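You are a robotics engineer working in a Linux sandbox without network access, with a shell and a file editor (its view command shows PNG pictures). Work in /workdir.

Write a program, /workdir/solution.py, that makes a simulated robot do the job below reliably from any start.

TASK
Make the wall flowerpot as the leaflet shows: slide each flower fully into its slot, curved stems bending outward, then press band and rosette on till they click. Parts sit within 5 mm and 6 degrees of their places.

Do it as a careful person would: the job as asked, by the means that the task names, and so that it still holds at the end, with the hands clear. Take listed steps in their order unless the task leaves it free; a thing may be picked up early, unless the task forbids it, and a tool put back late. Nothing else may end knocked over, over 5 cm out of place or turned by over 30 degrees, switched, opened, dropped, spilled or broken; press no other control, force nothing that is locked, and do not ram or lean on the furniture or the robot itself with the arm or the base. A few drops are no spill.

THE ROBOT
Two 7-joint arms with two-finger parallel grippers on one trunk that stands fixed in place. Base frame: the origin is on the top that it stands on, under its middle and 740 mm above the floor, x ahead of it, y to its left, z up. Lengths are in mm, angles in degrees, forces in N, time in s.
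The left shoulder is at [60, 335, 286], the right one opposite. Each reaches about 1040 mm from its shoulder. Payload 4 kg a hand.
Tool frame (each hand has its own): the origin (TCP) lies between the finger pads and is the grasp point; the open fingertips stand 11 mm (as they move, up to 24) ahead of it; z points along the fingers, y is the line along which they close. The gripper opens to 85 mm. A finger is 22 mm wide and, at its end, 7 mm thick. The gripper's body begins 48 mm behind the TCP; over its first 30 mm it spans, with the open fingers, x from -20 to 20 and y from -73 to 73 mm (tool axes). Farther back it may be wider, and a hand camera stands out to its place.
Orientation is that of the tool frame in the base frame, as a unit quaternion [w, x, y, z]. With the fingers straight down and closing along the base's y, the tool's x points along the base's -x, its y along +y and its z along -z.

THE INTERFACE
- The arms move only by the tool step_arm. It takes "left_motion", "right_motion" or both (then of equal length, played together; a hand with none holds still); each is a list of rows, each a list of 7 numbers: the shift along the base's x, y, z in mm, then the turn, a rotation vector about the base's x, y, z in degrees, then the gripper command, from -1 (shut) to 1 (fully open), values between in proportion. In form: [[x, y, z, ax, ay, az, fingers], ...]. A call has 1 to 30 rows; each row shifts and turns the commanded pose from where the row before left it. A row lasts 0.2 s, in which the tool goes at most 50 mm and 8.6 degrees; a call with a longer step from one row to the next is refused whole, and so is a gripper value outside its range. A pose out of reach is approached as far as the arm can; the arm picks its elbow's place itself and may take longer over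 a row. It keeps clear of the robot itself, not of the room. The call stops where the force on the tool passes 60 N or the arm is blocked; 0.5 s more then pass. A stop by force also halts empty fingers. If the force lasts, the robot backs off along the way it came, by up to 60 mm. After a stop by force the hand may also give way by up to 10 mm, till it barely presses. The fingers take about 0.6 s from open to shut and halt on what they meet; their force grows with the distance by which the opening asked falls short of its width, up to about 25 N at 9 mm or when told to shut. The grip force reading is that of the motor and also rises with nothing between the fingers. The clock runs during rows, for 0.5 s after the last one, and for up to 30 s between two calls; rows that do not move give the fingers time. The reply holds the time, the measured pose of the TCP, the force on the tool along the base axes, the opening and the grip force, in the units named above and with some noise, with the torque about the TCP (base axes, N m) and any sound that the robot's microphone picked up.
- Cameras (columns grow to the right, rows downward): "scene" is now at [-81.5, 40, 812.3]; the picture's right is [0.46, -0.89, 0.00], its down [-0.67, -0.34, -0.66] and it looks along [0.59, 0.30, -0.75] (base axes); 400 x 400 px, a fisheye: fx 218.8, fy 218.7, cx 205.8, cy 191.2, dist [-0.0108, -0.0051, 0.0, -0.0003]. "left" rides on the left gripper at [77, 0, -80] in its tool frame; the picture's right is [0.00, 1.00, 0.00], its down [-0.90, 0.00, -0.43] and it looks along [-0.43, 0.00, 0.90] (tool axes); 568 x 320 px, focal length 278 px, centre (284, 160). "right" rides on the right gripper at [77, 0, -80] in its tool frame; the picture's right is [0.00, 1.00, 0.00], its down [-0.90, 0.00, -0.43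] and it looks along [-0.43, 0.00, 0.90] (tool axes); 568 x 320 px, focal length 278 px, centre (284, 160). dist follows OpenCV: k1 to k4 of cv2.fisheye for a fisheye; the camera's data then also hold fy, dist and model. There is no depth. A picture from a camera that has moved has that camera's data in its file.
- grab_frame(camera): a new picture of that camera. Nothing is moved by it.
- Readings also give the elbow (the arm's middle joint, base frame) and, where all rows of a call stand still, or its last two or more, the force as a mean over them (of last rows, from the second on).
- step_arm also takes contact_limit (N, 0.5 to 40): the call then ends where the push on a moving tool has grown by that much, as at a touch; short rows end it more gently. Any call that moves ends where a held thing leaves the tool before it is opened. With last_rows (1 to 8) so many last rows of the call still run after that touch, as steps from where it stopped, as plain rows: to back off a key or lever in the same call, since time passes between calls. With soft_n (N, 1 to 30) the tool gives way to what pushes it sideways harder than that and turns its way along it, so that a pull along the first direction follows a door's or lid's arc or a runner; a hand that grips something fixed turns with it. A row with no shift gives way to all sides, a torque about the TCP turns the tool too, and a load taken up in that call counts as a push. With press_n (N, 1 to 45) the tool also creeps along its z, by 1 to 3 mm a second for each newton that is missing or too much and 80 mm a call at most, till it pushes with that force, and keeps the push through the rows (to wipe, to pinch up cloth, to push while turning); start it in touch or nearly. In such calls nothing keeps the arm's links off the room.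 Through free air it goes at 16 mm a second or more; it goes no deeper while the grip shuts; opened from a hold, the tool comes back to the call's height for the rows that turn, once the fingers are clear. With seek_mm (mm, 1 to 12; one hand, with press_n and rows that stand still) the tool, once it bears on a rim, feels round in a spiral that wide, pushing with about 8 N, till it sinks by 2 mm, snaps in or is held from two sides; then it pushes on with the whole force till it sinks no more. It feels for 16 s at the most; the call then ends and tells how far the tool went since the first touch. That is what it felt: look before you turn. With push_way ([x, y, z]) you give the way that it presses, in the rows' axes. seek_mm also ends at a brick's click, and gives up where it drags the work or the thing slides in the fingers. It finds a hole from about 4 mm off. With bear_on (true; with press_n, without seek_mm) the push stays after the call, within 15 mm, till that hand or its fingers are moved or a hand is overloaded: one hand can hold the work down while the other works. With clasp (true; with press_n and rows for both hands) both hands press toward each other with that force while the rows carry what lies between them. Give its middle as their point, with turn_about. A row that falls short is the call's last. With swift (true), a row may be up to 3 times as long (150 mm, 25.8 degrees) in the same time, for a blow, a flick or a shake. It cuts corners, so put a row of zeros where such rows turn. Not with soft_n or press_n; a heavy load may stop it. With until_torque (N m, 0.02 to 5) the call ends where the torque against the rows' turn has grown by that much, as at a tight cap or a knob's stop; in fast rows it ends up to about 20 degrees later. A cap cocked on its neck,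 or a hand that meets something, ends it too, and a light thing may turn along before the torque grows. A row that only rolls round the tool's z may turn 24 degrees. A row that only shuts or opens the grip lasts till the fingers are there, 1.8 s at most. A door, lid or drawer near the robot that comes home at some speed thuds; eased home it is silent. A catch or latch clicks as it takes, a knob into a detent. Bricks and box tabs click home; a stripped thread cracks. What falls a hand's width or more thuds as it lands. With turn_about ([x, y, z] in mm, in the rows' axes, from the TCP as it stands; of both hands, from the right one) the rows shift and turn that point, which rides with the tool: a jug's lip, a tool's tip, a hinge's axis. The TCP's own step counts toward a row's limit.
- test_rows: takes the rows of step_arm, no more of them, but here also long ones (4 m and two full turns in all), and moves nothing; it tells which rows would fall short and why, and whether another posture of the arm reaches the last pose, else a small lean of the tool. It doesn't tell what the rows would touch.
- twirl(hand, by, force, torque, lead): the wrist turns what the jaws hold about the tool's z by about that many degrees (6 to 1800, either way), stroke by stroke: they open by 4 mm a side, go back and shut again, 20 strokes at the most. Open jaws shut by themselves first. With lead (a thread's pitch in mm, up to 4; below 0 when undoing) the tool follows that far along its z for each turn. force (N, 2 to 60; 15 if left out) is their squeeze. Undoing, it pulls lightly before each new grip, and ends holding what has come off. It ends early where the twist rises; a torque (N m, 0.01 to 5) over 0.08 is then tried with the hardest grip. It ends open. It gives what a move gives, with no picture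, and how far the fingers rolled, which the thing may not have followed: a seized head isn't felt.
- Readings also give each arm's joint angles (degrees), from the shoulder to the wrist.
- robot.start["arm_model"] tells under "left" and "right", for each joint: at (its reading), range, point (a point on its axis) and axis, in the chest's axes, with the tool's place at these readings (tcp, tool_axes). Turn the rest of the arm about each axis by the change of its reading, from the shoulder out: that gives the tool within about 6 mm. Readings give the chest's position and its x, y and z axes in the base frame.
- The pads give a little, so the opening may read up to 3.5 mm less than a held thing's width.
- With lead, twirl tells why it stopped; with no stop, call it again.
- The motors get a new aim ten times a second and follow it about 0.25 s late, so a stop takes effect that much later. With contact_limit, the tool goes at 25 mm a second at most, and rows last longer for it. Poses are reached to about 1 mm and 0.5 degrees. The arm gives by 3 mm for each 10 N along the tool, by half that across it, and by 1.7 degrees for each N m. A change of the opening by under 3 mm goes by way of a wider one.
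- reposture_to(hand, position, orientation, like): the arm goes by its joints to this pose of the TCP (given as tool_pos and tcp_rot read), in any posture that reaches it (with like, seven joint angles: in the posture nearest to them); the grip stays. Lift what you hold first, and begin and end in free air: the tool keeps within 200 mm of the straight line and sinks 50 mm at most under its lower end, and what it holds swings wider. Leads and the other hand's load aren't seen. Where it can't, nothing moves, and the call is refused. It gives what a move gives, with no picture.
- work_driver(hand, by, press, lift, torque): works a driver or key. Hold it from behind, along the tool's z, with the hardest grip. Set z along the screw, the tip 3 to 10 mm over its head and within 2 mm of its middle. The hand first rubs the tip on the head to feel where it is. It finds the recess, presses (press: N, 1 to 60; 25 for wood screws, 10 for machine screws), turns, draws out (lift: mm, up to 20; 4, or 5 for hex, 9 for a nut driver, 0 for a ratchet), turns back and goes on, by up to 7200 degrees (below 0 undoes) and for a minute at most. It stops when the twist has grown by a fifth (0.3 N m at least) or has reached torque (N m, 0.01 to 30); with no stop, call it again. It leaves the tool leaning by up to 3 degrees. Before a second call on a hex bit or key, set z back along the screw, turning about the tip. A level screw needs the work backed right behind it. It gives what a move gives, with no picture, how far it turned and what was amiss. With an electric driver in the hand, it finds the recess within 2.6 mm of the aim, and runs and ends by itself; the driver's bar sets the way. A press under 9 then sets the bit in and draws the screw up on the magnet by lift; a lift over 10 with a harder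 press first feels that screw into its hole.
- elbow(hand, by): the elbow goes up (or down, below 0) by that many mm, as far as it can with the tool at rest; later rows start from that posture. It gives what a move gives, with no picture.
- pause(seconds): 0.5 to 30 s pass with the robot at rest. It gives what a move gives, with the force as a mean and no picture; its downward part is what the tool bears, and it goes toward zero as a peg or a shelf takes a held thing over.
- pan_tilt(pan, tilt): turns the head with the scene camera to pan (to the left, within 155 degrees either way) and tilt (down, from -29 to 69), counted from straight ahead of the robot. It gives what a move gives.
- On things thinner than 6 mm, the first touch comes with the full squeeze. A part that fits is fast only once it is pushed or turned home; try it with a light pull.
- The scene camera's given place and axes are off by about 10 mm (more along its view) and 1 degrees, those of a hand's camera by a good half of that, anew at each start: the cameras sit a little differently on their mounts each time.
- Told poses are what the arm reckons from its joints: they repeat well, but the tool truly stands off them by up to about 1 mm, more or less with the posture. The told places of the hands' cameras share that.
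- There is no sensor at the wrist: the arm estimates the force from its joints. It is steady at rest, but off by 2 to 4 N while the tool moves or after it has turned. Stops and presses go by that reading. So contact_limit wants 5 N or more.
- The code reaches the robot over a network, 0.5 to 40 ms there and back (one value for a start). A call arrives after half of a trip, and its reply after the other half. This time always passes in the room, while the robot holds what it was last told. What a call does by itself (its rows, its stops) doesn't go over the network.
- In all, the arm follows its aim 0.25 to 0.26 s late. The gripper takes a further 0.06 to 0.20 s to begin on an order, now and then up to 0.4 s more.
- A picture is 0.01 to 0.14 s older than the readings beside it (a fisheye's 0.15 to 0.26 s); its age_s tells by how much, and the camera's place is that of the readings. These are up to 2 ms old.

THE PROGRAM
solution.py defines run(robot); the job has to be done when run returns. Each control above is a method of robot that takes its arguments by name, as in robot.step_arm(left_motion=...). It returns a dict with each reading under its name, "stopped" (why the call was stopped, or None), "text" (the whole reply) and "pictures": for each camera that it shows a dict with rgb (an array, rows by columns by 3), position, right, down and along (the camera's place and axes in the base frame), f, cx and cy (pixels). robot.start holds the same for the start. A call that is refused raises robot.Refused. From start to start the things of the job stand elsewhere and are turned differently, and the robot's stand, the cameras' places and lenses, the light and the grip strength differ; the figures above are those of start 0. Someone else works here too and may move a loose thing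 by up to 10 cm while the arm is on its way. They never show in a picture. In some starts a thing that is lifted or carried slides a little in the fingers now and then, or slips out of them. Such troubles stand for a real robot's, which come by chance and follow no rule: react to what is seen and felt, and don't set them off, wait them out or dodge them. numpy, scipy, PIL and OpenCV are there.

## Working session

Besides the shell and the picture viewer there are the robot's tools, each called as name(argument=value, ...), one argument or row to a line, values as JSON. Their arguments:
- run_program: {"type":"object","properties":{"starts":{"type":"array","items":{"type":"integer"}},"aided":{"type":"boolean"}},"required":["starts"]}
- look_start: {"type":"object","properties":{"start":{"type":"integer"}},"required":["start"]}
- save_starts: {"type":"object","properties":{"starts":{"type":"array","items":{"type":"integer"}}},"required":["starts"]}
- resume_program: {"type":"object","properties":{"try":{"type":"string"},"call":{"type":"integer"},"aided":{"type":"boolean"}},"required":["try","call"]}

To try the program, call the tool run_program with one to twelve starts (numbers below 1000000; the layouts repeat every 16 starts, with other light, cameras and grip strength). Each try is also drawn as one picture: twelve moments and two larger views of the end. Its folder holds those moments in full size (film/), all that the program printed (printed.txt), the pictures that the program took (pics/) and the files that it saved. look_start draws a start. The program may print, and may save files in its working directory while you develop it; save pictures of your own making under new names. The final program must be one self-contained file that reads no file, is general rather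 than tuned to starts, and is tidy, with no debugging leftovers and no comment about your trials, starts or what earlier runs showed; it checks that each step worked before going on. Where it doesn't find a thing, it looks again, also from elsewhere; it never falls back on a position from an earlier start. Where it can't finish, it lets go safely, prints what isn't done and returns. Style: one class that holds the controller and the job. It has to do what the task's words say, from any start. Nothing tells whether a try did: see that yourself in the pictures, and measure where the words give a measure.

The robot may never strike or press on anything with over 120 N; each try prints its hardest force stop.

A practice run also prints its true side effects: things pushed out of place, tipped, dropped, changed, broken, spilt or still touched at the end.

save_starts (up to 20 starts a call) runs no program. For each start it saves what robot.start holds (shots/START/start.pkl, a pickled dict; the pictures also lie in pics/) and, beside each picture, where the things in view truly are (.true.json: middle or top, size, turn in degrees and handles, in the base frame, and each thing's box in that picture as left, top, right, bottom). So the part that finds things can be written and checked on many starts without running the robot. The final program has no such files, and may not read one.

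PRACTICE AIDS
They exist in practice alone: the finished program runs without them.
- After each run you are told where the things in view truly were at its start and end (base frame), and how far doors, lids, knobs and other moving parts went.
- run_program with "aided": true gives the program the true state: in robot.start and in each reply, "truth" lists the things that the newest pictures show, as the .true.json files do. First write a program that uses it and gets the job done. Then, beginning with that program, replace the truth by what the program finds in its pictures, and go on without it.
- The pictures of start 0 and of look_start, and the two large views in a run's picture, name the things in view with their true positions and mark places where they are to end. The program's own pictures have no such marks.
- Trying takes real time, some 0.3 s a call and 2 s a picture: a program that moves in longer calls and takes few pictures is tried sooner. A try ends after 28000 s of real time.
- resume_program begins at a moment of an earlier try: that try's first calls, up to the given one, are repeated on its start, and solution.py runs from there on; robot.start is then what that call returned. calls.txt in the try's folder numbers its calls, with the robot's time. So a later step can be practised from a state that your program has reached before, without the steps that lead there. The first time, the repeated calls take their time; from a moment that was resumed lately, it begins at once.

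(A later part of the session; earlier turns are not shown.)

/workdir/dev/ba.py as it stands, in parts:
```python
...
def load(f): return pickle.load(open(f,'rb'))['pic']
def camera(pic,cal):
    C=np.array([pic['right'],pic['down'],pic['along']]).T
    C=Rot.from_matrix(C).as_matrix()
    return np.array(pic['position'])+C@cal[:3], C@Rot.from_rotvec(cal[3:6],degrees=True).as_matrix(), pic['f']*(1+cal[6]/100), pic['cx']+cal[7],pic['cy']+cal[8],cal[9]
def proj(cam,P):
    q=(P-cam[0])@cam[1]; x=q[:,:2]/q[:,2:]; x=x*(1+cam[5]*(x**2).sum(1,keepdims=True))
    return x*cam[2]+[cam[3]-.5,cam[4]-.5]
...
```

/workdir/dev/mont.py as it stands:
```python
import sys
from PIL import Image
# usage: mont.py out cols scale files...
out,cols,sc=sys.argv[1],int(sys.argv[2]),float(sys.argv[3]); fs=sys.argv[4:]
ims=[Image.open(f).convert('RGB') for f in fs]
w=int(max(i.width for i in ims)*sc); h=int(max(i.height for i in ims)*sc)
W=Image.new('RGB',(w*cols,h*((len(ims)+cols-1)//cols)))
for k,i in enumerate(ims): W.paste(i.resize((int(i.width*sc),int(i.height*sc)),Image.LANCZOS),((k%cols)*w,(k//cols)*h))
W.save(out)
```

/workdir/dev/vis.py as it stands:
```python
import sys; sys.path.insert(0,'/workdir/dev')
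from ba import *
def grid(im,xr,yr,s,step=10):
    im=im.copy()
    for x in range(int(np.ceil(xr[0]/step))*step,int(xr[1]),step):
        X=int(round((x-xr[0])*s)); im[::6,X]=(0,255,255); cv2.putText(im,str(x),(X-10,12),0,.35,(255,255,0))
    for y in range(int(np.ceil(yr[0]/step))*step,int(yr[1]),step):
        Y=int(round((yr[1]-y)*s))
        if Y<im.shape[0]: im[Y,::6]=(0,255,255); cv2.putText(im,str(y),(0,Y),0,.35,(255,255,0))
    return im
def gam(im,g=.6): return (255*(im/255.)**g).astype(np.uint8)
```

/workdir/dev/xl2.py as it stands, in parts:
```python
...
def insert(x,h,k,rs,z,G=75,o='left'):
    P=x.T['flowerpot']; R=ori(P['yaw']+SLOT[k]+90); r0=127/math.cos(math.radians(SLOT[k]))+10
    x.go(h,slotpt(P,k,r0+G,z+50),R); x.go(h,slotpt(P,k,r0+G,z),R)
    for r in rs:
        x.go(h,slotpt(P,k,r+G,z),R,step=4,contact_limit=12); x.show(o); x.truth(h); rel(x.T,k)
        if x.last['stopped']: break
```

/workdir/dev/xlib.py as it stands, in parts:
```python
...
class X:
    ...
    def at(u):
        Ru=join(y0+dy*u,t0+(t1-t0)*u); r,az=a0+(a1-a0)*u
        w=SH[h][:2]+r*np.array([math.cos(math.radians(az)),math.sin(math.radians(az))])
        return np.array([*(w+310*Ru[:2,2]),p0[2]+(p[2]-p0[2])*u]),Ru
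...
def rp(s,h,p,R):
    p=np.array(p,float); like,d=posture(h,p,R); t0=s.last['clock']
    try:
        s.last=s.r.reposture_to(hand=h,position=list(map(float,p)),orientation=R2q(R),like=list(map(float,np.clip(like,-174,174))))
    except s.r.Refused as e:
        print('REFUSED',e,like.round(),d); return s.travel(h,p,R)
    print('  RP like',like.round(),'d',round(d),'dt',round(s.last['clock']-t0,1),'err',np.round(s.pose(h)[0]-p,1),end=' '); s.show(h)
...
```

run_program(
  starts=[8,9,10,11,12,13,14,15],
  aided=true,
)

```text
start 8: the program ran to its end; ended at 43 s after 12 calls; force stops 0; side effects: none; picture: runs/013_start8/film.png
truly, at the start (base frame, mm): slotted flowerpot middle [190.0, 640.0, 19.0], turned 24.0 degrees; aster stem middle [373.0, 617.0, 11.0], turned 173.0 degrees; tulip stem middle [235.0, 181.0, 11.0], turned 103.0 degrees; aster stem middle [273.0, 916.0, 11.0], turned 83.0 degrees; tulip stem middle [258.0, 790.0, 11.0], turned 93.0 degrees; aster stem middle [359.0, 384.0, 11.0], turned 63.0 degrees; scalloped rim band middle [150.0, 20.0, 6.0], turned -61.0 degrees; folded white t-shirt middle [301.0, -225.0, 30.0], turned 91.0 degrees; folded blue t-shirt middle [306.0, -219.0, 10.0], turned 89.0 degrees
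truly, at the end (base frame, mm): slotted flowerpot middle [190.0, 640.0, 19.0], turned 24.0 degrees; aster stem middle [373.0, 617.0, 11.0], turned 173.0 degrees; tulip stem middle [235.0, 181.0, 11.0], turned 103.0 degrees; aster stem middle [273.0, 916.0, 11.0], turned 83.0 degrees; tulip stem middle [258.0, 790.0, 11.0], turned 93.0 degrees; aster stem middle [359.0, 384.0, 11.0], turned 63.0 degrees; scalloped rim band middle [150.0, 20.0, 6.0], turned -61.0 degrees; foam rosette middle [178.0, 388.0, 8.0], turned -70.0 degrees
  RP like [-61.  32.  -8.  42.   0. 103.  54.] d 688 dt 10.0 err [ 0.1 -0.3 -0.1] left t 10.0 p [370.1, 779.7, 419.9] q [0.001, 0.999, 0.0, 0.042] F [-2.0, -1.8, 4.0] T [0.53, -0.46, 0.47] op 85.3 gf 0.1 J [-60.5, 33.6, -7.0, 39.6, -0.1, 104.2, 54.7] stop None []
  RP like [ 62.  43.   6.  22.   0. 112. -57.] d 722 dt 10.1 err [-0.3 -0.3  0. ] right t 20.1 p [369.7, 159.7, 420.0] q [0.001, 0.999, 0.0, 0.042] F [-1.7, 1.2, -3.0] T [0.12, -0.31, 0.15] op 85.3 gf 0.0 J [61.8, 41.4, 8.6, 24.8, -1.8, 111.5, -56.1] stop None []
  RP like [114.   2.  91.  86.   0.  89. -23.] d 542 dt 3.7 err [ 0.2 -0.2 -0.5] right t 23.8 p [370.2, -200.2, 419.5] q [0.002, 0.999, 0.0, 0.045] F [-1.8, 2.3, -2.9] T [-0.13, -0.26, 0.1] op 85.3 gf 0.0 J [116.1, -13.2, 74.9, 88.0, 16.3, 91.6, -40.2] stop None []
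  RP like [-78.   3. -51.  84.   0.  90.  27.] d 550 dt 2.6 err [-0.4 -0.3 -0.2] left t 26.4 p [369.6, 499.7, 419.8] q [-0.002, 0.999, -0.001, 0.044] F [-1.0, -0.9, 4.0] T [0.32, -0.31, 0.32] op 85.3 gf 0.1 J [-72.7, 4.6, -45.5, 82.7, 1.1, 89.6, 27.5] stop None []
  RP like [-99.   2. -75.  85.   0.  89.  24.] d 545 dt 9.9 err [0.3 0.3 0.1] right t 36.3 p [370.3, -479.7, 420.1] q [-0.001, 0.999, 0.001, 0.043] F [-2.8, 2.7, -3.9] T [-0.13, -0.3, -0.01] op 85.3 gf 0.1 J [-91.8, 6.9, -71.5, 83.5, 4.8, 89.8, 21.0] stop None []
  RP like [ 67.   4.  37.  83.   0.  90. -30.] d 557 dt 6.8 err [ 0.3 -0.4  0.6] left t 43.1 p [370.3, 149.6, 420.6] q [0.0, 0.999, 0.0, 0.043] F [-0.9, 0.4, 3.5] T [0.0, -0.31, 0.16] op 85.3 gf 0.1 J [58.3, 2.6, 28.0, 83.5, 1.2, 89.9, -30.4] stop None []

start 9: the program ran to its end; ended at 44 s after 12 calls; force stops 0; side effects: none; picture: runs/013_start9/film.png
truly, at the start (base frame, mm): slotted flowerpot middle [320.0, 559.0, 19.0], turned 55.0 degrees; aster stem middle [262.0, 737.0, 11.0], turned 90.0 degrees; tulip stem middle [276.0, 256.0, 11.0], turned 88.0 degrees; aster stem middle [193.0, 989.0, 11.0], turned 84.0 degrees; tulip stem middle [218.0, 864.0, 11.0], turned 89.0 degrees; aster stem middle [265.0, 347.0, 11.0], turned -89.0 degrees; scalloped rim band middle [319.0, 97.0, 6.0], turned 145.0 degrees; folded white t-shirt middle [301.0, -125.0, 30.0], turned 91.0 degrees; folded blue t-shirt middle [306.0, -119.0, 10.0], turned 89.0 degrees
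truly, at the end (base frame, mm): slotted flowerpot middle [320.0, 559.0, 19.0], turned 55.0 degrees; aster stem middle [262.0, 737.0, 11.0], turned 90.0 degrees; tulip stem middle [276.0, 256.0, 11.0], turned 88.0 degrees; aster stem middle [193.0, 989.0, 11.0], turned 84.0 degrees; tulip stem middle [218.0, 864.0, 11.0], turned 89.0 degrees; aster stem middle [265.0, 347.0, 11.0], turned -89.0 degrees; scalloped rim band middle [319.0, 97.0, 6.0], turned 145.0 degrees; foam rosette middle [170.0, 579.0, 8.0], turned -51.0 degrees
  RP like [-61.  32.  -8.  42.   0. 103.  54.] d 688 dt 10.7 err [-0.1  0.2  0.3] left t 10.7 p [369.9, 780.2, 420.3] q [0.0, 0.999, 0.0, 0.044] F [-0.3, 4.1, 0.2] T [-0.51, -0.16, -0.13] op 85.1 gf 0.0 J [-60.2, 33.5, -5.8, 39.8, -0.9, 104.0, 55.1] stop None []
  RP like [ 62.  43.   6.  22.   0. 112. -57.] d 722 dt 10.2 err [0.2 0.4 0. ] right t 20.9 p [370.2, 160.4, 420.0] q [0.0, 0.999, 0.002, 0.044] F [2.0, 5.3, 2.1] T [-1.36, 0.06, 0.46] op 85.1 gf 0.0 J [62.0, 41.3, 9.0, 25.0, -2.0, 111.2, -55.9] stop None []
  RP like [114.   2.  91.  86.   0.  89. -23.] d 542 dt 3.8 err [ 0.2  0.1 -0.3] right t 24.7 p [370.2, -199.9, 419.7] q [0.0, 0.999, 0.0, 0.043] F [0.5, 4.9, 1.7] T [-1.42, 0.02, 0.43] op 85.1 gf 0.1 J [116.0, -13.2, 75.1, 87.9, 16.0, 91.7, -40.0] stop None []
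  RP like [-78.   3. -51.  84.   0.  90.  27.] d 550 dt 2.6 err [-0.2 -0.3 -0.1] left t 27.3 p [369.8, 499.7, 419.9] q [-0.001, 0.999, 0.0, 0.044] F [-0.1, 2.5, 2.6] T [-0.34, -0.05, 0.05] op 85.1 gf 0.0 J [-73.2, 4.7, -46.1, 82.7, 1.1, 89.6, 27.3] stop None []
  RP like [-99.   2. -75.  85.   0.  89.  24.] d 545 dt 9.9 err [-0.4  0.2 -0.5] right t 37.2 p [369.6, -479.8, 419.5] q [0.001, 0.999, 0.001, 0.045] F [-1.4, 3.0, 2.6] T [-1.16, -0.41, 0.31] op 85.1 gf 0.1 J [-92.5, 6.0, -70.9, 83.9, 3.8, 89.2, 22.2] stop None []
  RP like [ 67.   4.  37.  83.   0.  90. -30.] d 557 dt 6.9 err [ 0.4 -0.2 -0.3] left t 44.1 p [370.4, 149.8, 419.7] q [-0.001, 0.999, -0.001, 0.044] F [0.9, 2.8, 0.4] T [-0.31, 0.09, -0.08] op 85.1 gf 0.0 J [60.5, 2.6, 30.2, 83.7, 1.4, 89.8, -30.4] stop None []

start 10: the program ran to its end; ended at 39 s after 12 calls; force stops 0; side effects: none; picture: runs/013_start10/film.png
truly, at the start (base frame, mm): slotted flowerpot middle [314.0, 205.0, 19.0], turned 14.0 degrees; aster stem middle [256.0, 350.0, 11.0], turned 91.0 degrees; tulip stem middle [267.0, -159.0, 11.0], turned 97.0 degrees; aster stem middle [258.0, 555.0, 11.0], turned 93.0 degrees; tulip stem middle [273.0, 451.0, 11.0], turned 97.0 degrees; aster stem middle [278.0, -22.0, 11.0], turned 101.0 degrees; scalloped rim band middle [248.0, -309.0, 6.0], turned 150.0 degrees; foam rosette middle [104.0, 209.0, 8.0], turned -71.0 degrees
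truly, at the end (base frame, mm): slotted flowerpot middle [314.0, 205.0, 19.0], turned 14.0 degrees; aster stem middle [256.0, 350.0, 11.0], turned 91.0 degrees; tulip stem middle [267.0, -159.0, 11.0], turned 97.0 degrees; aster stem middle [258.0, 555.0, 11.0], turned 93.0 degrees; tulip stem middle [273.0, 451.0, 11.0], turned 97.0 degrees; aster stem middle [278.0, -22.0, 11.0], turned 101.0 degrees; scalloped rim band middle [248.0, -309.0, 6.0], turned 150.0 degrees; foam rosette middle [104.0, 209.0, 8.0], turned -71.0 degrees; folded white t-shirt middle [301.0, -525.0, 30.0], turned 91.0 degrees; folded blue t-shirt middle [307.0, -519.0, 10.0], turned 89.0 degrees
  RP like [-61.  32.  -8.  42.   0. 103.  54.] d 688 dt 4.9 err [-0.5  0.2  0.4] left t 4.9 p [369.5, 780.2, 420.4] q [0.0, 0.999, 0.001, 0.043] F [0.1, -2.3, -0.1] T [0.14, 0.11, 0.17] op 85.3 gf 0.0 J [-60.6, 33.5, -7.0, 39.8, -0.1, 104.0, 54.7] stop None []
  RP like [ 62.  43.   6.  22.   0. 112. -57.] d 722 dt 10.5 err [-0.3  0.   0.3] right t 15.4 p [369.7, 160.0, 420.3] q [0.003, 0.999, 0.0, 0.043] F [-0.7, 0.3, -1.0] T [0.1, -0.22, -0.07] op 85.3 gf 0.1 J [61.5, 41.8, 7.1, 23.9, -0.5, 112.0, -56.5] stop None []
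  RP like [114.   2.  91.  86.   0.  89. -23.] d 542 dt 3.8 err [ 0.  -0.2 -0.8] right t 19.2 p [370.0, -200.2, 419.2] q [-0.001, 0.999, -0.001, 0.045] F [-3.1, 0.2, 1.2] T [0.07, -0.63, -0.02] op 85.3 gf 0.0 J [115.3, -13.3, 74.2, 88.1, 16.1, 91.4, -40.2] stop None []
  RP like [-78.   3. -51.  84.   0.  90.  27.] d 550 dt 2.7 err [-0.3 -0.4 -0.1] left t 21.9 p [369.7, 499.6, 419.9] q [-0.001, 0.999, 0.002, 0.045] F [0.6, -1.0, -0.8] T [-0.22, 0.2, 0.13] op 85.3 gf 0.0 J [-73.5, 4.5, -46.2, 82.8, 0.9, 89.4, 27.4] stop None []
  RP like [-99.   2. -75.  85.   0.  89.  24.] d 545 dt 9.9 err [ 0.2  0.  -0.6] right t 31.8 p [370.2, -480.0, 419.4] q [-0.001, 0.999, 0.001, 0.044] F [-1.8, 1.4, 0.4] T [-0.13, -0.34, 0.01] op 85.3 gf 0.1 J [-92.6, 6.8, -71.9, 83.7, 4.6, 89.5, 21.3] stop None []
  RP like [ 67.   4.  37.  83.   0.  90. -30.] d 557 dt 6.9 err [ 0.   0.1 -0.1] left t 38.7 p [370.0, 150.1, 419.9] q [-0.001, 0.999, 0.001, 0.041] F [0.5, 0.4, -1.5] T [-0.22, 0.22, 0.14] op 85.3 gf 0.1 J [56.9, 2.7, 26.6, 83.5, 1.2, 90.1, -30.4] stop None []

start 11: the program ran to its end; ended at 44 s after 12 calls; force stops 0; side effects: none; picture: runs/013_start11/film.png
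truly, at the start (base frame, mm): slotted flowerpot middle [267.0, 359.0, 19.0], turned 175.0 degrees; aster stem middle [298.0, 560.0, 11.0], turned 107.0 degrees; tulip stem middle [127.0, 140.0, 11.0], turned 96.0 degrees; aster stem middle [243.0, 810.0, 11.0], turned 77.0 degrees; tulip stem middle [108.0, 611.0, 11.0], turned 168.0 degrees; aster stem middle [250.0, 234.0, 11.0], turned 93.0 degrees; scalloped rim band middle [278.0, -22.0, 6.0], turned 99.0 degrees; foam rosette middle [136.0, -15.0, 8.0], turned -121.0 degrees; folded white t-shirt middle [251.0, -275.0, 30.0], turned 91.0 degrees; folded blue t-shirt middle [256.0, -269.0, 10.0], turned 89.0 degrees
truly, at the end (base frame, mm): slotted flowerpot middle [267.0, 359.0, 19.0], turned 175.0 degrees; aster stem middle [298.0, 560.0, 11.0], turned 107.0 degrees; tulip stem middle [127.0, 140.0, 11.0], turned 96.0 degrees; aster stem middle [243.0, 810.0, 11.0], turned 77.0 degrees; tulip stem middle [108.0, 611.0, 11.0], turned 168.0 degrees; aster stem middle [250.0, 234.0, 11.0], turned 93.0 degrees; scalloped rim band middle [278.0, -22.0, 6.0], turned 99.0 degrees; foam rosette middle [136.0, -15.0, 8.0], turned -121.0 degrees
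  RP like [-61.  32.  -8.  42.   0. 103.  54.] d 688 dt 10.4 err [ 0.4 -0.3 -0.1] left t 10.4 p [370.4, 779.7, 419.9] q [0.001, 0.999, 0.0, 0.044] F [3.3, -1.0, -2.8] T [-0.08, 0.09, 0.4] op 85.3 gf 0.1 J [-60.9, 33.6, -7.9, 39.6, 0.3, 104.1, 54.5] stop None []
  RP like [ 62.  43.   6.  22.   0. 112. -57.] d 722 dt 10.2 err [ 0.2  0.5 -0.3] right t 20.6 p [370.2, 160.5, 419.7] q [-0.001, 0.999, 0.0, 0.044] F [2.9, -3.9, 4.4] T [0.49, 0.83, 0.31] op 85.3 gf 0.2 J [61.9, 41.2, 8.8, 25.2, -1.9, 111.0, -56.1] stop None []
  RP like [114.   2.  91.  86.   0.  89. -23.] d 542 dt 3.7 err [ 0.1  0.3 -0.5] right t 24.3 p [370.1, -199.7, 419.5] q [0.0, 0.999, 0.001, 0.042] F [3.7, -1.8, 5.0] T [0.2, 0.89, 0.27] op 85.3 gf 0.1 J [116.2, -13.2, 75.3, 87.8, 15.9, 91.7, -39.8] stop None []
  RP like [-78.   3. -51.  84.   0.  90.  27.] d 550 dt 2.6 err [-0.4 -0.4 -0.1] left t 26.9 p [369.6, 499.6, 419.9] q [-0.001, 0.999, 0.001, 0.046] F [2.8, 0.7, -1.4] T [-0.07, 0.03, 0.43] op 85.3 gf 0.1 J [-74.9, 4.5, -47.6, 82.9, 1.0, 89.3, 27.5] stop None []
  RP like [-99.   2. -75.  85.   0.  89.  24.] d 545 dt 10.0 err [ 0.1  0.4 -0.1] right t 36.9 p [370.1, -479.6, 419.9] q [-0.002, 0.999, 0.002, 0.043] F [3.6, -1.9, 4.7] T [0.22, 1.0, 0.15] op 85.3 gf 0.1 J [-92.0, 7.0, -71.7, 83.5, 4.8, 89.7, 21.0] stop None []
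  RP like [ 67.   4.  37.  83.   0.  90. -30.] d 557 dt 6.8 err [-0.1 -0.6  0. ] left t 43.7 p [369.9, 149.4, 420.0] q [-0.002, 0.999, 0.0, 0.045] F [2.7, 0.1, -1.5] T [-0.1, 0.07, 0.42] op 85.3 gf 0.1 J [54.4, 2.5, 23.4, 83.6, 1.8, 89.7, -31.0] stop None []

start 12: the program ran to its end; ended at 43 s after 12 calls; force stops 0; side effects: none; picture: runs/013_start12/film.png
truly, at the start (base frame, mm): slotted flowerpot middle [302.0, 321.0, 19.0], turned -92.0 degrees; aster stem middle [146.0, 515.0, 11.0], turned 99.0 degrees; tulip stem middle [228.0, -5.0, 11.0], turned 88.0 degrees; aster stem middle [118.0, 732.0, 11.0], turned 89.0 degrees; tulip stem middle [260.0, 638.0, 11.0], turned 85.0 degrees; aster stem middle [137.0, 123.0, 11.0], turned 70.0 degrees; scalloped rim band middle [254.0, -155.0, 6.0], turned -135.0 degrees; foam rosette middle [155.0, 287.0, 8.0], turned -21.0 degrees
truly, at the end (base frame, mm): slotted flowerpot middle [302.0, 321.0, 19.0], turned -92.0 degrees; aster stem middle [146.0, 515.0, 11.0], turned 99.0 degrees; tulip stem middle [228.0, -5.0, 11.0], turned 88.0 degrees; aster stem middle [118.0, 732.0, 11.0], turned 89.0 degrees; tulip stem middle [260.0, 638.0, 11.0], turned 85.0 degrees; aster stem middle [137.0, 123.0, 11.0], turned 70.0 degrees; scalloped rim band middle [254.0, -155.0, 6.0], turned -135.0 degrees; foam rosette middle [155.0, 287.0, 8.0], turned -21.0 degrees; folded white t-shirt middle [251.0, -375.0, 30.0], turned 91.0 degrees; folded blue t-shirt middle [256.0, -369.0, 10.0], turned 89.0 degrees
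  RP like [-61.  32.  -8.  42.   0. 103.  54.] d 688 dt 10.4 err [-0.1  0.1 -0.3] left t 10.4 p [369.9, 780.1, 419.7] q [0.0, 0.999, 0.001, 0.041] F [-0.8, -2.7, 1.4] T [0.35, -0.41, 0.0] op 85.2 gf 0.1 J [-59.9, 33.6, -5.5, 39.6, -0.9, 104.3, 55.0] stop None []
  RP like [ 62.  43.   6.  22.   0. 112. -57.] d 722 dt 10.0 err [-0.1  0.2 -0.4] right t 20.4 p [369.9, 160.2, 419.6] q [-0.001, 0.999, -0.001, 0.043] F [-3.9, -0.2, -1.4] T [0.16, -0.51, -0.43] op 85.2 gf 0.1 J [61.3, 41.1, 6.1, 25.3, 0.1, 110.9, -56.8] stop None []
  RP like [114.   2.  91.  86.   0.  89. -23.] d 542 dt 3.8 err [ 0.3 -0.2 -0.3] right t 24.2 p [370.3, -200.2, 419.7] q [0.001, 0.999, -0.002, 0.043] F [-2.8, -1.0, -0.7] T [0.19, -0.32, -0.35] op 85.2 gf 0.1 J [115.7, -12.8, 75.3, 87.8, 15.7, 91.7, -39.7] stop None []
  RP like [-78.   3. -51.  84.   0.  90.  27.] d 550 dt 2.6 err [-0.4  0.1 -0.3] left t 26.8 p [369.6, 500.1, 419.7] q [-0.002, 0.999, 0.002, 0.044] F [-1.0, -2.3, 2.5] T [0.31, -0.69, -0.21] op 85.2 gf 0.0 J [-74.2, 4.6, -47.1, 82.8, 1.3, 89.4, 27.2] stop None []
  RP like [-99.   2. -75.  85.   0.  89.  24.] d 545 dt 9.9 err [ 0.   0.5 -0.2] right t 36.7 p [370.0, -479.5, 419.8] q [0.001, 0.999, 0.001, 0.044] F [-2.4, 0.2, -0.9] T [0.09, -0.26, -0.41] op 85.2 gf 0.1 J [-91.5, 6.1, -70.3, 83.7, 4.0, 89.4, 21.8] stop None []
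  RP like [ 67.   4.  37.  83.   0.  90. -30.] d 557 dt 6.8 err [-0.2  0.   0.4] left t 43.5 p [369.8, 150.0, 420.4] q [0.001, 0.999, 0.0, 0.044] F [-1.7, -3.6, 1.0] T [0.28, -0.59, -0.05] op 85.2 gf 0.0 J [55.3, 2.5, 24.7, 83.6, 1.5, 89.8, -30.6] stop None []

start 13: the program ran to its end; ended at 44 s after 12 calls; force stops 0; side effects: none; picture: runs/013_start13/film.png
truly, at the start (base frame, mm): slotted flowerpot middle [298.0, 605.0, 19.0], turned -10.0 degrees; aster stem middle [273.0, 753.0, 11.0], turned 78.0 degrees; tulip stem middle [284.0, 252.0, 11.0], turned 95.0 degrees; aster stem middle [323.0, 1015.0, 11.0], turned 98.0 degrees; tulip stem middle [239.0, 886.0, 11.0], turned 77.0 degrees; aster stem middle [242.0, 397.0, 11.0], turned 105.0 degrees; scalloped rim band middle [379.0, 103.0, 6.0], turned 116.0 degrees; foam rosette middle [387.0, 384.0, 8.0], turned 112.0 degrees; folded white t-shirt middle [301.0, -125.0, 30.0], turned 91.0 degrees; folded blue t-shirt middle [306.0, -119.0, 10.0], turned 89.0 degrees
truly, at the end (base frame, mm): slotted flowerpot middle [298.0, 605.0, 19.0], turned -10.0 degrees; aster stem middle [273.0, 753.0, 11.0], turned 78.0 degrees; tulip stem middle [284.0, 252.0, 11.0], turned 95.0 degrees; aster stem middle [323.0, 1015.0, 11.0], turned 98.0 degrees; tulip stem middle [239.0, 886.0, 11.0], turned 77.0 degrees; aster stem middle [242.0, 397.0, 11.0], turned 105.0 degrees; scalloped rim band middle [379.0, 103.0, 6.0], turned 116.0 degrees; foam rosette middle [387.0, 384.0, 8.0], turned 112.0 degrees
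  RP like [-61.  32.  -8.  42.   0. 103.  54.] d 688 dt 10.7 err [ 0.1 -0.5  0. ] left t 10.7 p [370.1, 779.5, 420.0] q [-0.002, 0.999, 0.002, 0.044] F [-1.7, -1.4, -3.2] T [0.31, -0.23, 0.84] op 85.2 gf 0.2 J [-59.5, 33.1, -4.3, 40.5, -1.7, 103.5, 55.3] stop None []
  RP like [ 62.  43.   6.  22.   0. 112. -57.] d 722 dt 10.1 err [-0.1 -0.2  0.1] right t 20.8 p [369.9, 159.8, 420.1] q [0.003, 0.999, -0.002, 0.043] F [4.0, -2.1, -4.2] T [0.39, 0.54, -0.09] op 85.2 gf 0.1 J [62.0, 41.7, 9.0, 24.2, -1.9, 111.9, -56.3] stop None []
  RP like [114.   2.  91.  86.   0.  89. -23.] d 542 dt 3.7 err [0.2 0.2 0.4] right t 24.5 p [370.2, -199.8, 420.4] q [0.001, 0.999, -0.001, 0.042] F [2.8, -2.0, -3.2] T [0.34, 0.42, -0.06] op 85.2 gf 0.0 J [116.3, -13.1, 75.4, 87.7, 15.9, 91.9, -39.9] stop None []
  RP like [-78.   3. -51.  84.   0.  90.  27.] d 550 dt 2.6 err [-0.3 -0.6  0. ] left t 27.1 p [369.7, 499.4, 420.0] q [0.001, 0.999, 0.001, 0.046] F [-1.7, 1.4, -1.6] T [-0.02, -0.26, 0.64] op 85.2 gf 0.0 J [-73.9, 4.5, -46.3, 82.9, 0.7, 89.4, 27.7] stop None []
  RP like [-99.   2. -75.  85.   0.  89.  24.] d 545 dt 9.9 err [-0.2  0.1  0. ] right t 37.0 p [369.8, -479.9, 420.0] q [-0.001, 0.999, 0.0, 0.045] F [3.7, -1.1, -3.7] T [0.13, 0.56, -0.02] op 85.2 gf 0.0 J [-92.7, 6.6, -71.8, 83.7, 4.3, 89.5, 21.4] stop None []
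  RP like [ 67.   4.  37.  83.   0.  90. -30.] d 557 dt 6.9 err [ 0.2  0.1 -0.4] left t 43.9 p [370.2, 150.1, 419.6] q [-0.001, 0.999, 0.001, 0.045] F [-0.6, 0.4, -4.1] T [0.13, -0.21, 0.74] op 85.2 gf 0.1 J [54.9, 2.5, 24.1, 83.7, 1.7, 89.7, -30.9] stop None []

start 14: the program ran to its end; ended at 45 s after 12 calls; force stops 0; side effects: none; picture: runs/013_start14/film.png
truly, at the start (base frame, mm): slotted flowerpot middle [233.0, 456.0, 19.0], turned -87.0 degrees; aster stem middle [390.0, 532.0, 11.0], turned 165.0 degrees; tulip stem middle [134.0, 154.0, 11.0], turned 67.0 degrees; aster stem middle [184.0, 906.0, 11.0], turned 69.0 degrees; tulip stem middle [209.0, 731.0, 11.0], turned 68.0 degrees; aster stem middle [290.0, 302.0, 11.0], turned 90.0 degrees; scalloped rim band middle [296.0, -9.0, 6.0], turned 151.0 degrees; foam rosette middle [374.0, 194.0, 8.0], turned 165.0 degrees; folded white t-shirt middle [301.0, -225.0, 30.0], turned 91.0 degrees; folded blue t-shirt middle [306.0, -219.0, 10.0], turned 89.0 degrees
truly, at the end (base frame, mm): slotted flowerpot middle [233.0, 456.0, 19.0], turned -87.0 degrees; aster stem middle [390.0, 532.0, 11.0], turned 165.0 degrees; tulip stem middle [134.0, 154.0, 11.0], turned 67.0 degrees; aster stem middle [184.0, 906.0, 11.0], turned 69.0 degrees; tulip stem middle [209.0, 731.0, 11.0], turned 68.0 degrees; aster stem middle [290.0, 302.0, 11.0], turned 90.0 degrees; scalloped rim band middle [296.0, -9.0, 6.0], turned 151.0 degrees; foam rosette middle [374.0, 194.0, 8.0], turned 165.0 degrees
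  RP like [-61.  32.  -8.  42.   0. 103.  54.] d 688 dt 11.1 err [ 0.4  0.3 -0.1] left t 11.1 p [370.4, 780.3, 419.9] q [-0.001, 0.999, -0.001, 0.042] F [3.0, -0.6, 1.7] T [0.29, 0.52, -0.54] op 85.0 gf 0.1 J [-59.8, 33.6, -5.2, 39.6, -1.1, 104.1, 55.3] stop None []
  RP like [ 62.  43.   6.  22.   0. 112. -57.] d 722 dt 10.1 err [-0.1  0.3  0.3] right t 21.2 p [369.9, 160.3, 420.3] q [0.0, 0.999, 0.002, 0.044] F [-1.5, 1.7, -1.3] T [-0.43, 0.06, -0.47] op 85.0 gf 0.1 J [62.1, 41.3, 9.3, 24.9, -2.1, 111.3, -55.8] stop None []
  RP like [114.   2.  91.  86.   0.  89. -23.] d 542 dt 3.8 err [ 0.  -0.2 -0.3] right t 25.0 p [370.0, -200.2, 419.7] q [0.0, 0.999, 0.0, 0.046] F [-1.7, 2.0, -1.1] T [-0.33, 0.04, -0.49] op 85.0 gf 0.1 J [115.3, -13.4, 74.0, 88.1, 16.3, 91.5, -40.3] stop None []
  RP like [-78.   3. -51.  84.   0.  90.  27.] d 550 dt 2.7 err [ 0.  -0.2 -0.1] left t 27.7 p [370.0, 499.8, 419.9] q [-0.001, 0.999, 0.0, 0.045] F [1.8, 2.3, 0.9] T [-0.01, 0.55, -0.57] op 85.0 gf 0.2 J [-73.0, 4.5, -45.7, 82.8, 1.0, 89.4, 27.6] stop None []
  RP like [-99.   2. -75.  85.   0.  89.  24.] d 545 dt 10.0 err [-0.1  0.2 -0.6] right t 37.7 p [369.9, -479.8, 419.4] q [0.001, 0.999, 0.001, 0.042] F [-0.7, 2.3, -2.0] T [-0.42, 0.33, -0.74] op 85.0 gf 0.1 J [-91.3, 6.6, -70.7, 83.6, 4.6, 89.7, 21.2] stop None []
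  RP like [ 67.   4.  37.  83.   0.  90. -30.] d 557 dt 6.8 err [ 0.1  0.1 -0.2] left t 44.5 p [370.1, 150.1, 419.8] q [-0.003, 0.999, 0.002, 0.045] F [3.2, 0.5, -0.3] T [0.3, 0.61, -0.46] op 85.0 gf 0.1 J [64.4, 2.5, 34.1, 83.9, 1.4, 89.8, -30.5] stop None []

start 15: the program ran to its end; ended at 43 s after 12 calls; force stops 0; side effects: none; picture: runs/013_start15/film.png
truly, at the start (base frame, mm): slotted flowerpot middle [284.0, 580.0, 19.0], turned -113.0 degrees; aster stem middle [280.0, 776.0, 11.0], turned 92.0 degrees; tulip stem middle [232.0, 237.0, 11.0], turned 92.0 degrees; aster stem middle [269.0, 979.0, 11.0], turned 69.0 degrees; tulip stem middle [254.0, 861.0, 11.0], turned 88.0 degrees; aster stem middle [311.0, 324.0, 11.0], turned 89.0 degrees; scalloped rim band middle [336.0, 144.0, 6.0], turned 179.0 degrees; foam rosette middle [376.0, 422.0, 8.0], turned 25.0 degrees; folded white t-shirt middle [301.0, -125.0, 30.0], turned 91.0 degrees; folded blue t-shirt middle [306.0, -119.0, 10.0], turned 89.0 degrees
truly, at the end (base frame, mm): slotted flowerpot middle [284.0, 580.0, 19.0], turned -113.0 degrees; aster stem middle [280.0, 776.0, 11.0], turned 92.0 degrees; tulip stem middle [232.0, 237.0, 11.0], turned 92.0 degrees; aster stem middle [269.0, 979.0, 11.0], turned 69.0 degrees; tulip stem middle [254.0, 861.0, 11.0], turned 88.0 degrees; aster stem middle [311.0, 324.0, 11.0], turned 89.0 degrees; scalloped rim band middle [336.0, 144.0, 6.0], turned 179.0 degrees; foam rosette middle [376.0, 422.0, 8.0], turned 25.0 degrees
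  RP like [-61.  32.  -8.  42.   0. 103.  54.] d 688 dt 10.1 err [-0.1  0.1  0.6] left t 10.1 p [369.9, 780.1, 420.6] q [-0.002, 0.999, 0.0, 0.043] F [2.9, 1.4, -3.2] T [-0.17, 0.75, -0.12] op 85.2 gf 0.1 J [-60.8, 33.4, -7.8, 39.9, 0.5, 103.9, 54.5] stop None []
  RP like [ 62.  43.   6.  22.   0. 112. -57.] d 722 dt 10.2 err [-0.1 -0.1 -0.6] right t 20.3 p [369.9, 159.9, 419.4] q [0.002, 0.999, 0.002, 0.042] F [-0.3, -2.2, -3.8] T [0.59, -0.36, -0.31] op 85.2 gf 0.1 J [61.7, 41.5, 8.2, 24.6, -1.4, 111.6, -56.1] stop None []
  RP like [114.   2.  91.  86.   0.  89. -23.] d 542 dt 3.8 err [-0.2  0.1 -0.6] right t 24.1 p [369.8, -199.9, 419.4] q [-0.001, 0.999, 0.001, 0.042] F [-1.4, -1.9, -2.2] T [0.45, -0.54, -0.24] op 85.2 gf 0.1 J [116.2, -13.3, 75.3, 87.9, 15.9, 91.7, -39.8] stop None []
  RP like [-78.   3. -51.  84.   0.  90.  27.] d 550 dt 2.6 err [-0.3  0.   0.2] left t 26.7 p [369.7, 500.0, 420.2] q [-0.002, 0.999, 0.002, 0.044] F [2.5, 3.4, -1.9] T [-0.55, 0.68, 0.05] op 85.2 gf 0.0 J [-74.1, 4.7, -47.1, 82.7, 1.3, 89.6, 27.1] stop None []
  RP like [-99.   2. -75.  85.   0.  89.  24.] d 545 dt 9.9 err [-0.3 -0.1 -0.3] right t 36.6 p [369.7, -480.1, 419.7] q [0.0, 0.999, 0.0, 0.042] F [0.1, -0.9, -1.9] T [0.31, -0.05, -0.17] op 85.2 gf 0.0 J [-91.7, 6.7, -71.0, 83.6, 4.6, 89.7, 21.2] stop None []
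  RP like [ 67.   4.  37.  83.   0.  90. -30.] d 557 dt 6.8 err [ 0.   0.5 -0.5] left t 43.4 p [370.0, 150.5, 419.5] q [-0.003, 0.999, -0.001, 0.044] F [3.4, 3.0, -2.1] T [-0.33, 0.77, 0.0] op 85.2 gf 0.2 J [55.3, 2.6, 24.5, 83.6, 1.7, 89.9, -30.7] stop None []
```

```bash
cd /workdir; ls runs; grep -l REFUSED runs/0[12]*/printed.txt
```

```text
002_start1
003_start6
004_start2
005_start2
006_start2
007_start2
008_start2
009_start2
010_start2
011_start2
012_start0
012_start1
012_start2
012_start3
012_start4
012_start5
012_start6
012_start7
013_start10
013_start11
013_start12
013_start13
013_start14
013_start15
013_start8
013_start9
runs/011_start2/printed.txt
```

```bash
cd /workdir; python3 dev/mont.py /tmp/m.png 3 1 runs/012_start1/v[0-5].png runs/013_start12/v[0-5].png; cat > /tmp/mo.py <<'E'
import sys,glob; sys.path.insert(0,'/workdir/dev')
from vis import *
out=[]
for n in range(16):
    d=glob.glob(f'runs/01[23]_start{n}')[0]
    P=[load(f'{d}/v{k}.pkl') for k in range(6)]
    S=4
    Y,Xx=np.meshgrid(np.arange(1250,-700,-S),np.arange(560,-280,-S))
    W=np.c_[Xx.ravel(),Y.ravel(),np.zeros(Y.size)].astype(float)
    best=np.full(Y.shape,1e9); img=np.zeros(Y.shape+(3,),np.uint8)
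    for p in P:
        uv=proj(camera(p,np.zeros(10)),W).astype(np.float32); u,v=uv[:,0].reshape(Y.shape),uv[:,1].reshape(Y.shape)
        im=cv2.remap(p['rgb'],u,v,cv2.INTER_LINEAR)
        c=abs(Y-p['position'][1])+1e9*((u<0)|(u>567)|(v<0)|(v>319))
        m=c<best; best[m]=c[m]; img[m]=im[m]
    img=gam(img,.8)
    for y in range(-600,1250,200): cv2.putText(img,str(y),((1250-y)//S-10,205),0,.3,(255,255,0)); img[195:200,(1250-y)//S]=255
    for x in range(-200,560,200): cv2.putText(img,str(x),(6,(560-x)//S+3),0,.3,(255,255,0)); img[(560-x)//S,:5]=255
    cv2.putText(img,str(n),(440,20),0,.6,(0,255,255))
    out.append(img)
out+= [out[0]*0]*2
cv2.imwrite('/tmp/m2.png',np.vstack([np.hstack(out[i:i+3]) for i in range(0,18,3)])[:,:,::-1])
E
python3 /tmp/mo.py
```

```text
(no output)
```

View /tmp/m.png

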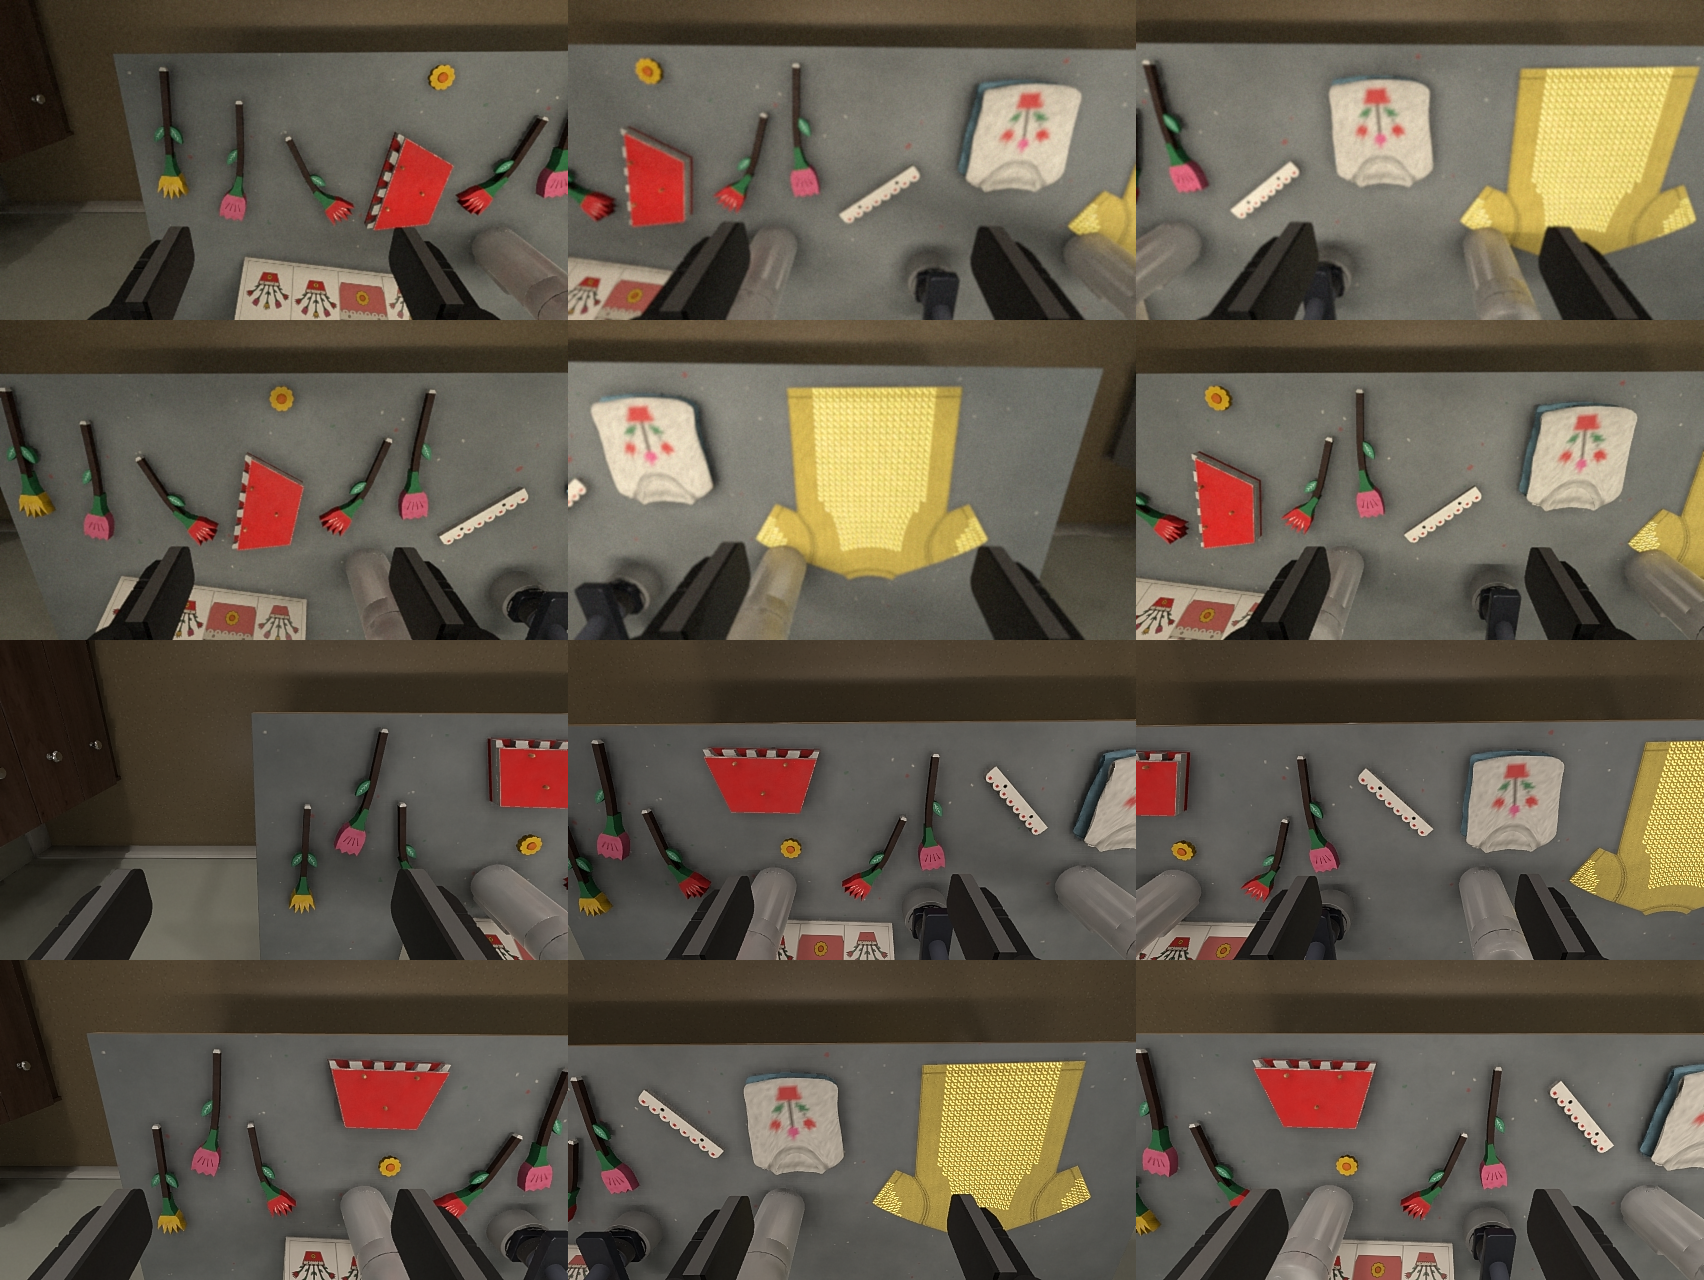

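View /tmp/m2.png

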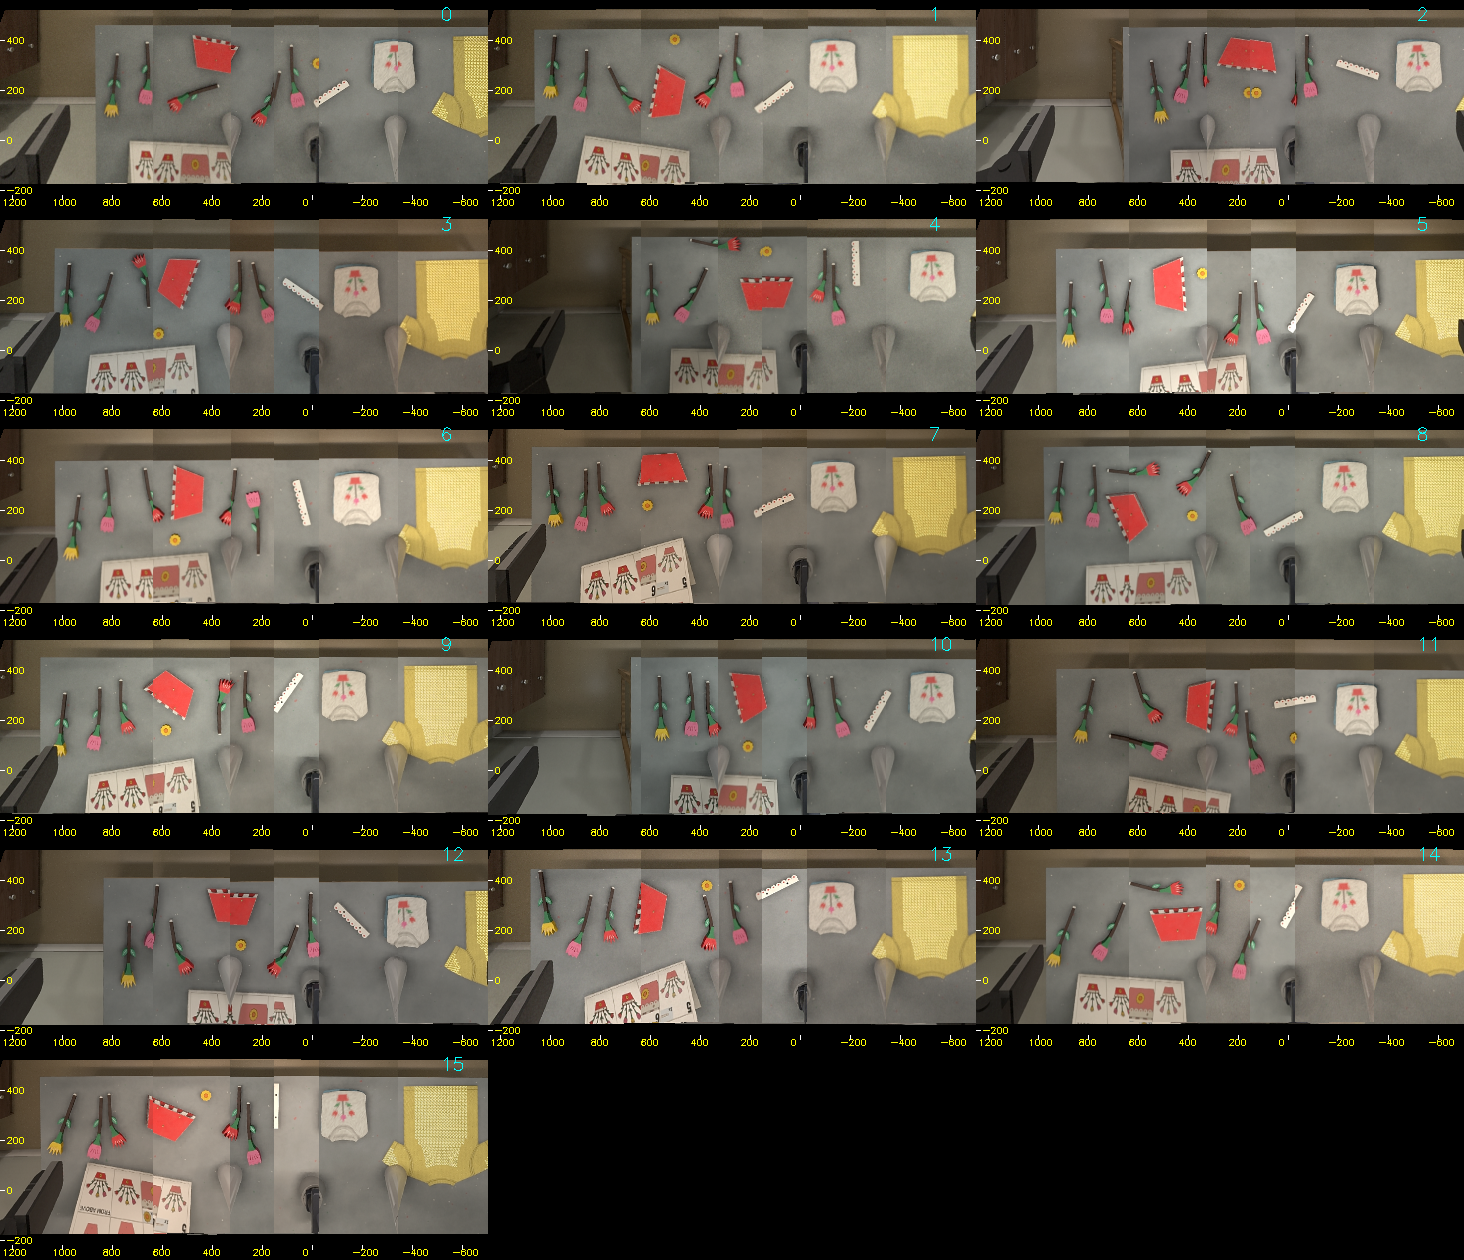

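```bash
cd /workdir; cat > /tmp/col.py <<'E'
import sys,glob; sys.path.insert(0,'/workdir/dev')
from vis import *
H=np.zeros((400,400)); C=np.zeros((400,400,3)); H2=np.zeros((400,400)); C2=np.zeros((400,400,3))
for n in range(16):
    d=glob.glob(f'runs/01[23]_start{n}')[0]; s=''
    for k in (1,2,3,5):
        p=load(f'{d}/v{k}.pkl'); im=cv2.GaussianBlur(p['rgb'].astype(np.float32),(0,0),.7)[:205]
        L=np.log(im+6); a=L[...,0]-L[...,1]; b=L[...,2]-L[...,1]
        m=(abs(a)<.2)&(abs(b)<.2); m[:80]=0
        a0,b0,l0=np.median(a[m]),np.median(b[m]),np.median(L[...,1][m]); s+=f' | {a0:5.2f} {b0:5.2f} {np.exp(l0)-6:4.0f}'
        if k in(1,3):
          y0=75
          A=(a-a0)[y0:]; B=(b-b0)[y0:]; V=(L.max(2)-l0)[y0:]
          i=np.clip((A*100+150).astype(int),0,399); j=np.clip((B*100+250).astype(int),0,399)
          np.add.at(H,(j,i),1); np.add.at(C,(j,i),im[y0:])
          j=np.clip((V*100+200).astype(int),0,399); q=(B>-.35)&(B<.1); np.add.at(H2,(j[q],i[q]),1); np.add.at(C2,(j[q],i[q]),im[y0:][q])
    print(n,s)
def show(H,C,j0):
    im=(gam(np.clip(C/np.maximum(H,1)[...,None],0,255),.6)*np.clip(np.log1p(H)/4,0,1)[...,None]).astype(np.uint8); im=cv2.resize(im,None,fx=2,fy=2,interpolation=0)
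    for t in range(0,400,50):
        im[2*t,::4]=120; im[::4,2*t]=120; cv2.putText(im,str((t-150)/100),(2*t,12),0,.4,(255,255,0)); cv2.putText(im,str((t-j0)/100),(0,2*t),0,.4,(255,255,0))
    return im
cv2.imwrite('/tmp/m.png',np.hstack([show(H,C,250),show(H2,C2,200)])[:,:,::-1])
E
python3 /tmp/col.py
```

```text
0  |  0.00 -0.07   93 |  0.00 -0.07  108 |  0.01 -0.09   91 |  0.01 -0.09  100
1  |  0.02 -0.09  115 |  0.02 -0.09  125 |  0.01 -0.09  100 |  0.02 -0.09  117
2  |  0.02 -0.07   91 |  0.03 -0.07  109 |  0.02 -0.04   88 |  0.02 -0.04   95
3  |  0.07 -0.11   89 |  0.07 -0.11   86 | -0.05 -0.03   95 | -0.05 -0.03  102
4  |  0.01 -0.10   95 |  0.01 -0.10  114 | -0.00 -0.08   94 | -0.00 -0.08   92
5  |  0.02 -0.09  130 |  0.02 -0.09  130 | -0.00 -0.06  155 | -0.00 -0.06  159
6  |  0.04 -0.09  129 |  0.04 -0.09  136 |  0.02 -0.09  117 |  0.03 -0.09  130
7  |  0.04 -0.10   98 |  0.04 -0.10   98 |  0.07 -0.13   92 |  0.07 -0.13   95
8  | -0.00 -0.10  109 | -0.00 -0.10  119 | -0.02 -0.07  110 | -0.02 -0.07  116
9  |  0.04 -0.10  117 |  0.03 -0.10  123 | -0.00 -0.09  132 |  0.00 -0.09  146
10  | -0.01 -0.07   90 | -0.01 -0.07  100 | -0.05 -0.04   95 | -0.05 -0.04  102
11  |  0.02 -0.08   95 |  0.02 -0.07  118 |  0.04 -0.10   88 |  0.04 -0.10   93
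12  |  0.01 -0.05   88 |  0.01 -0.05   95 |  0.01 -0.05   94 |  0.01 -0.05  105
13  |  0.04 -0.07   99 |  0.04 -0.07  106 |  0.02 -0.05  116 |  0.02 -0.05  138
14  |  0.06 -0.09  118 |  0.06 -0.09  123 |  0.02 -0.08  115 |  0.02 -0.08  140
15  |  0.03 -0.07  108 |  0.03 -0.07  112 |  0.07 -0.09  125 |  0.07 -0.09  143
```

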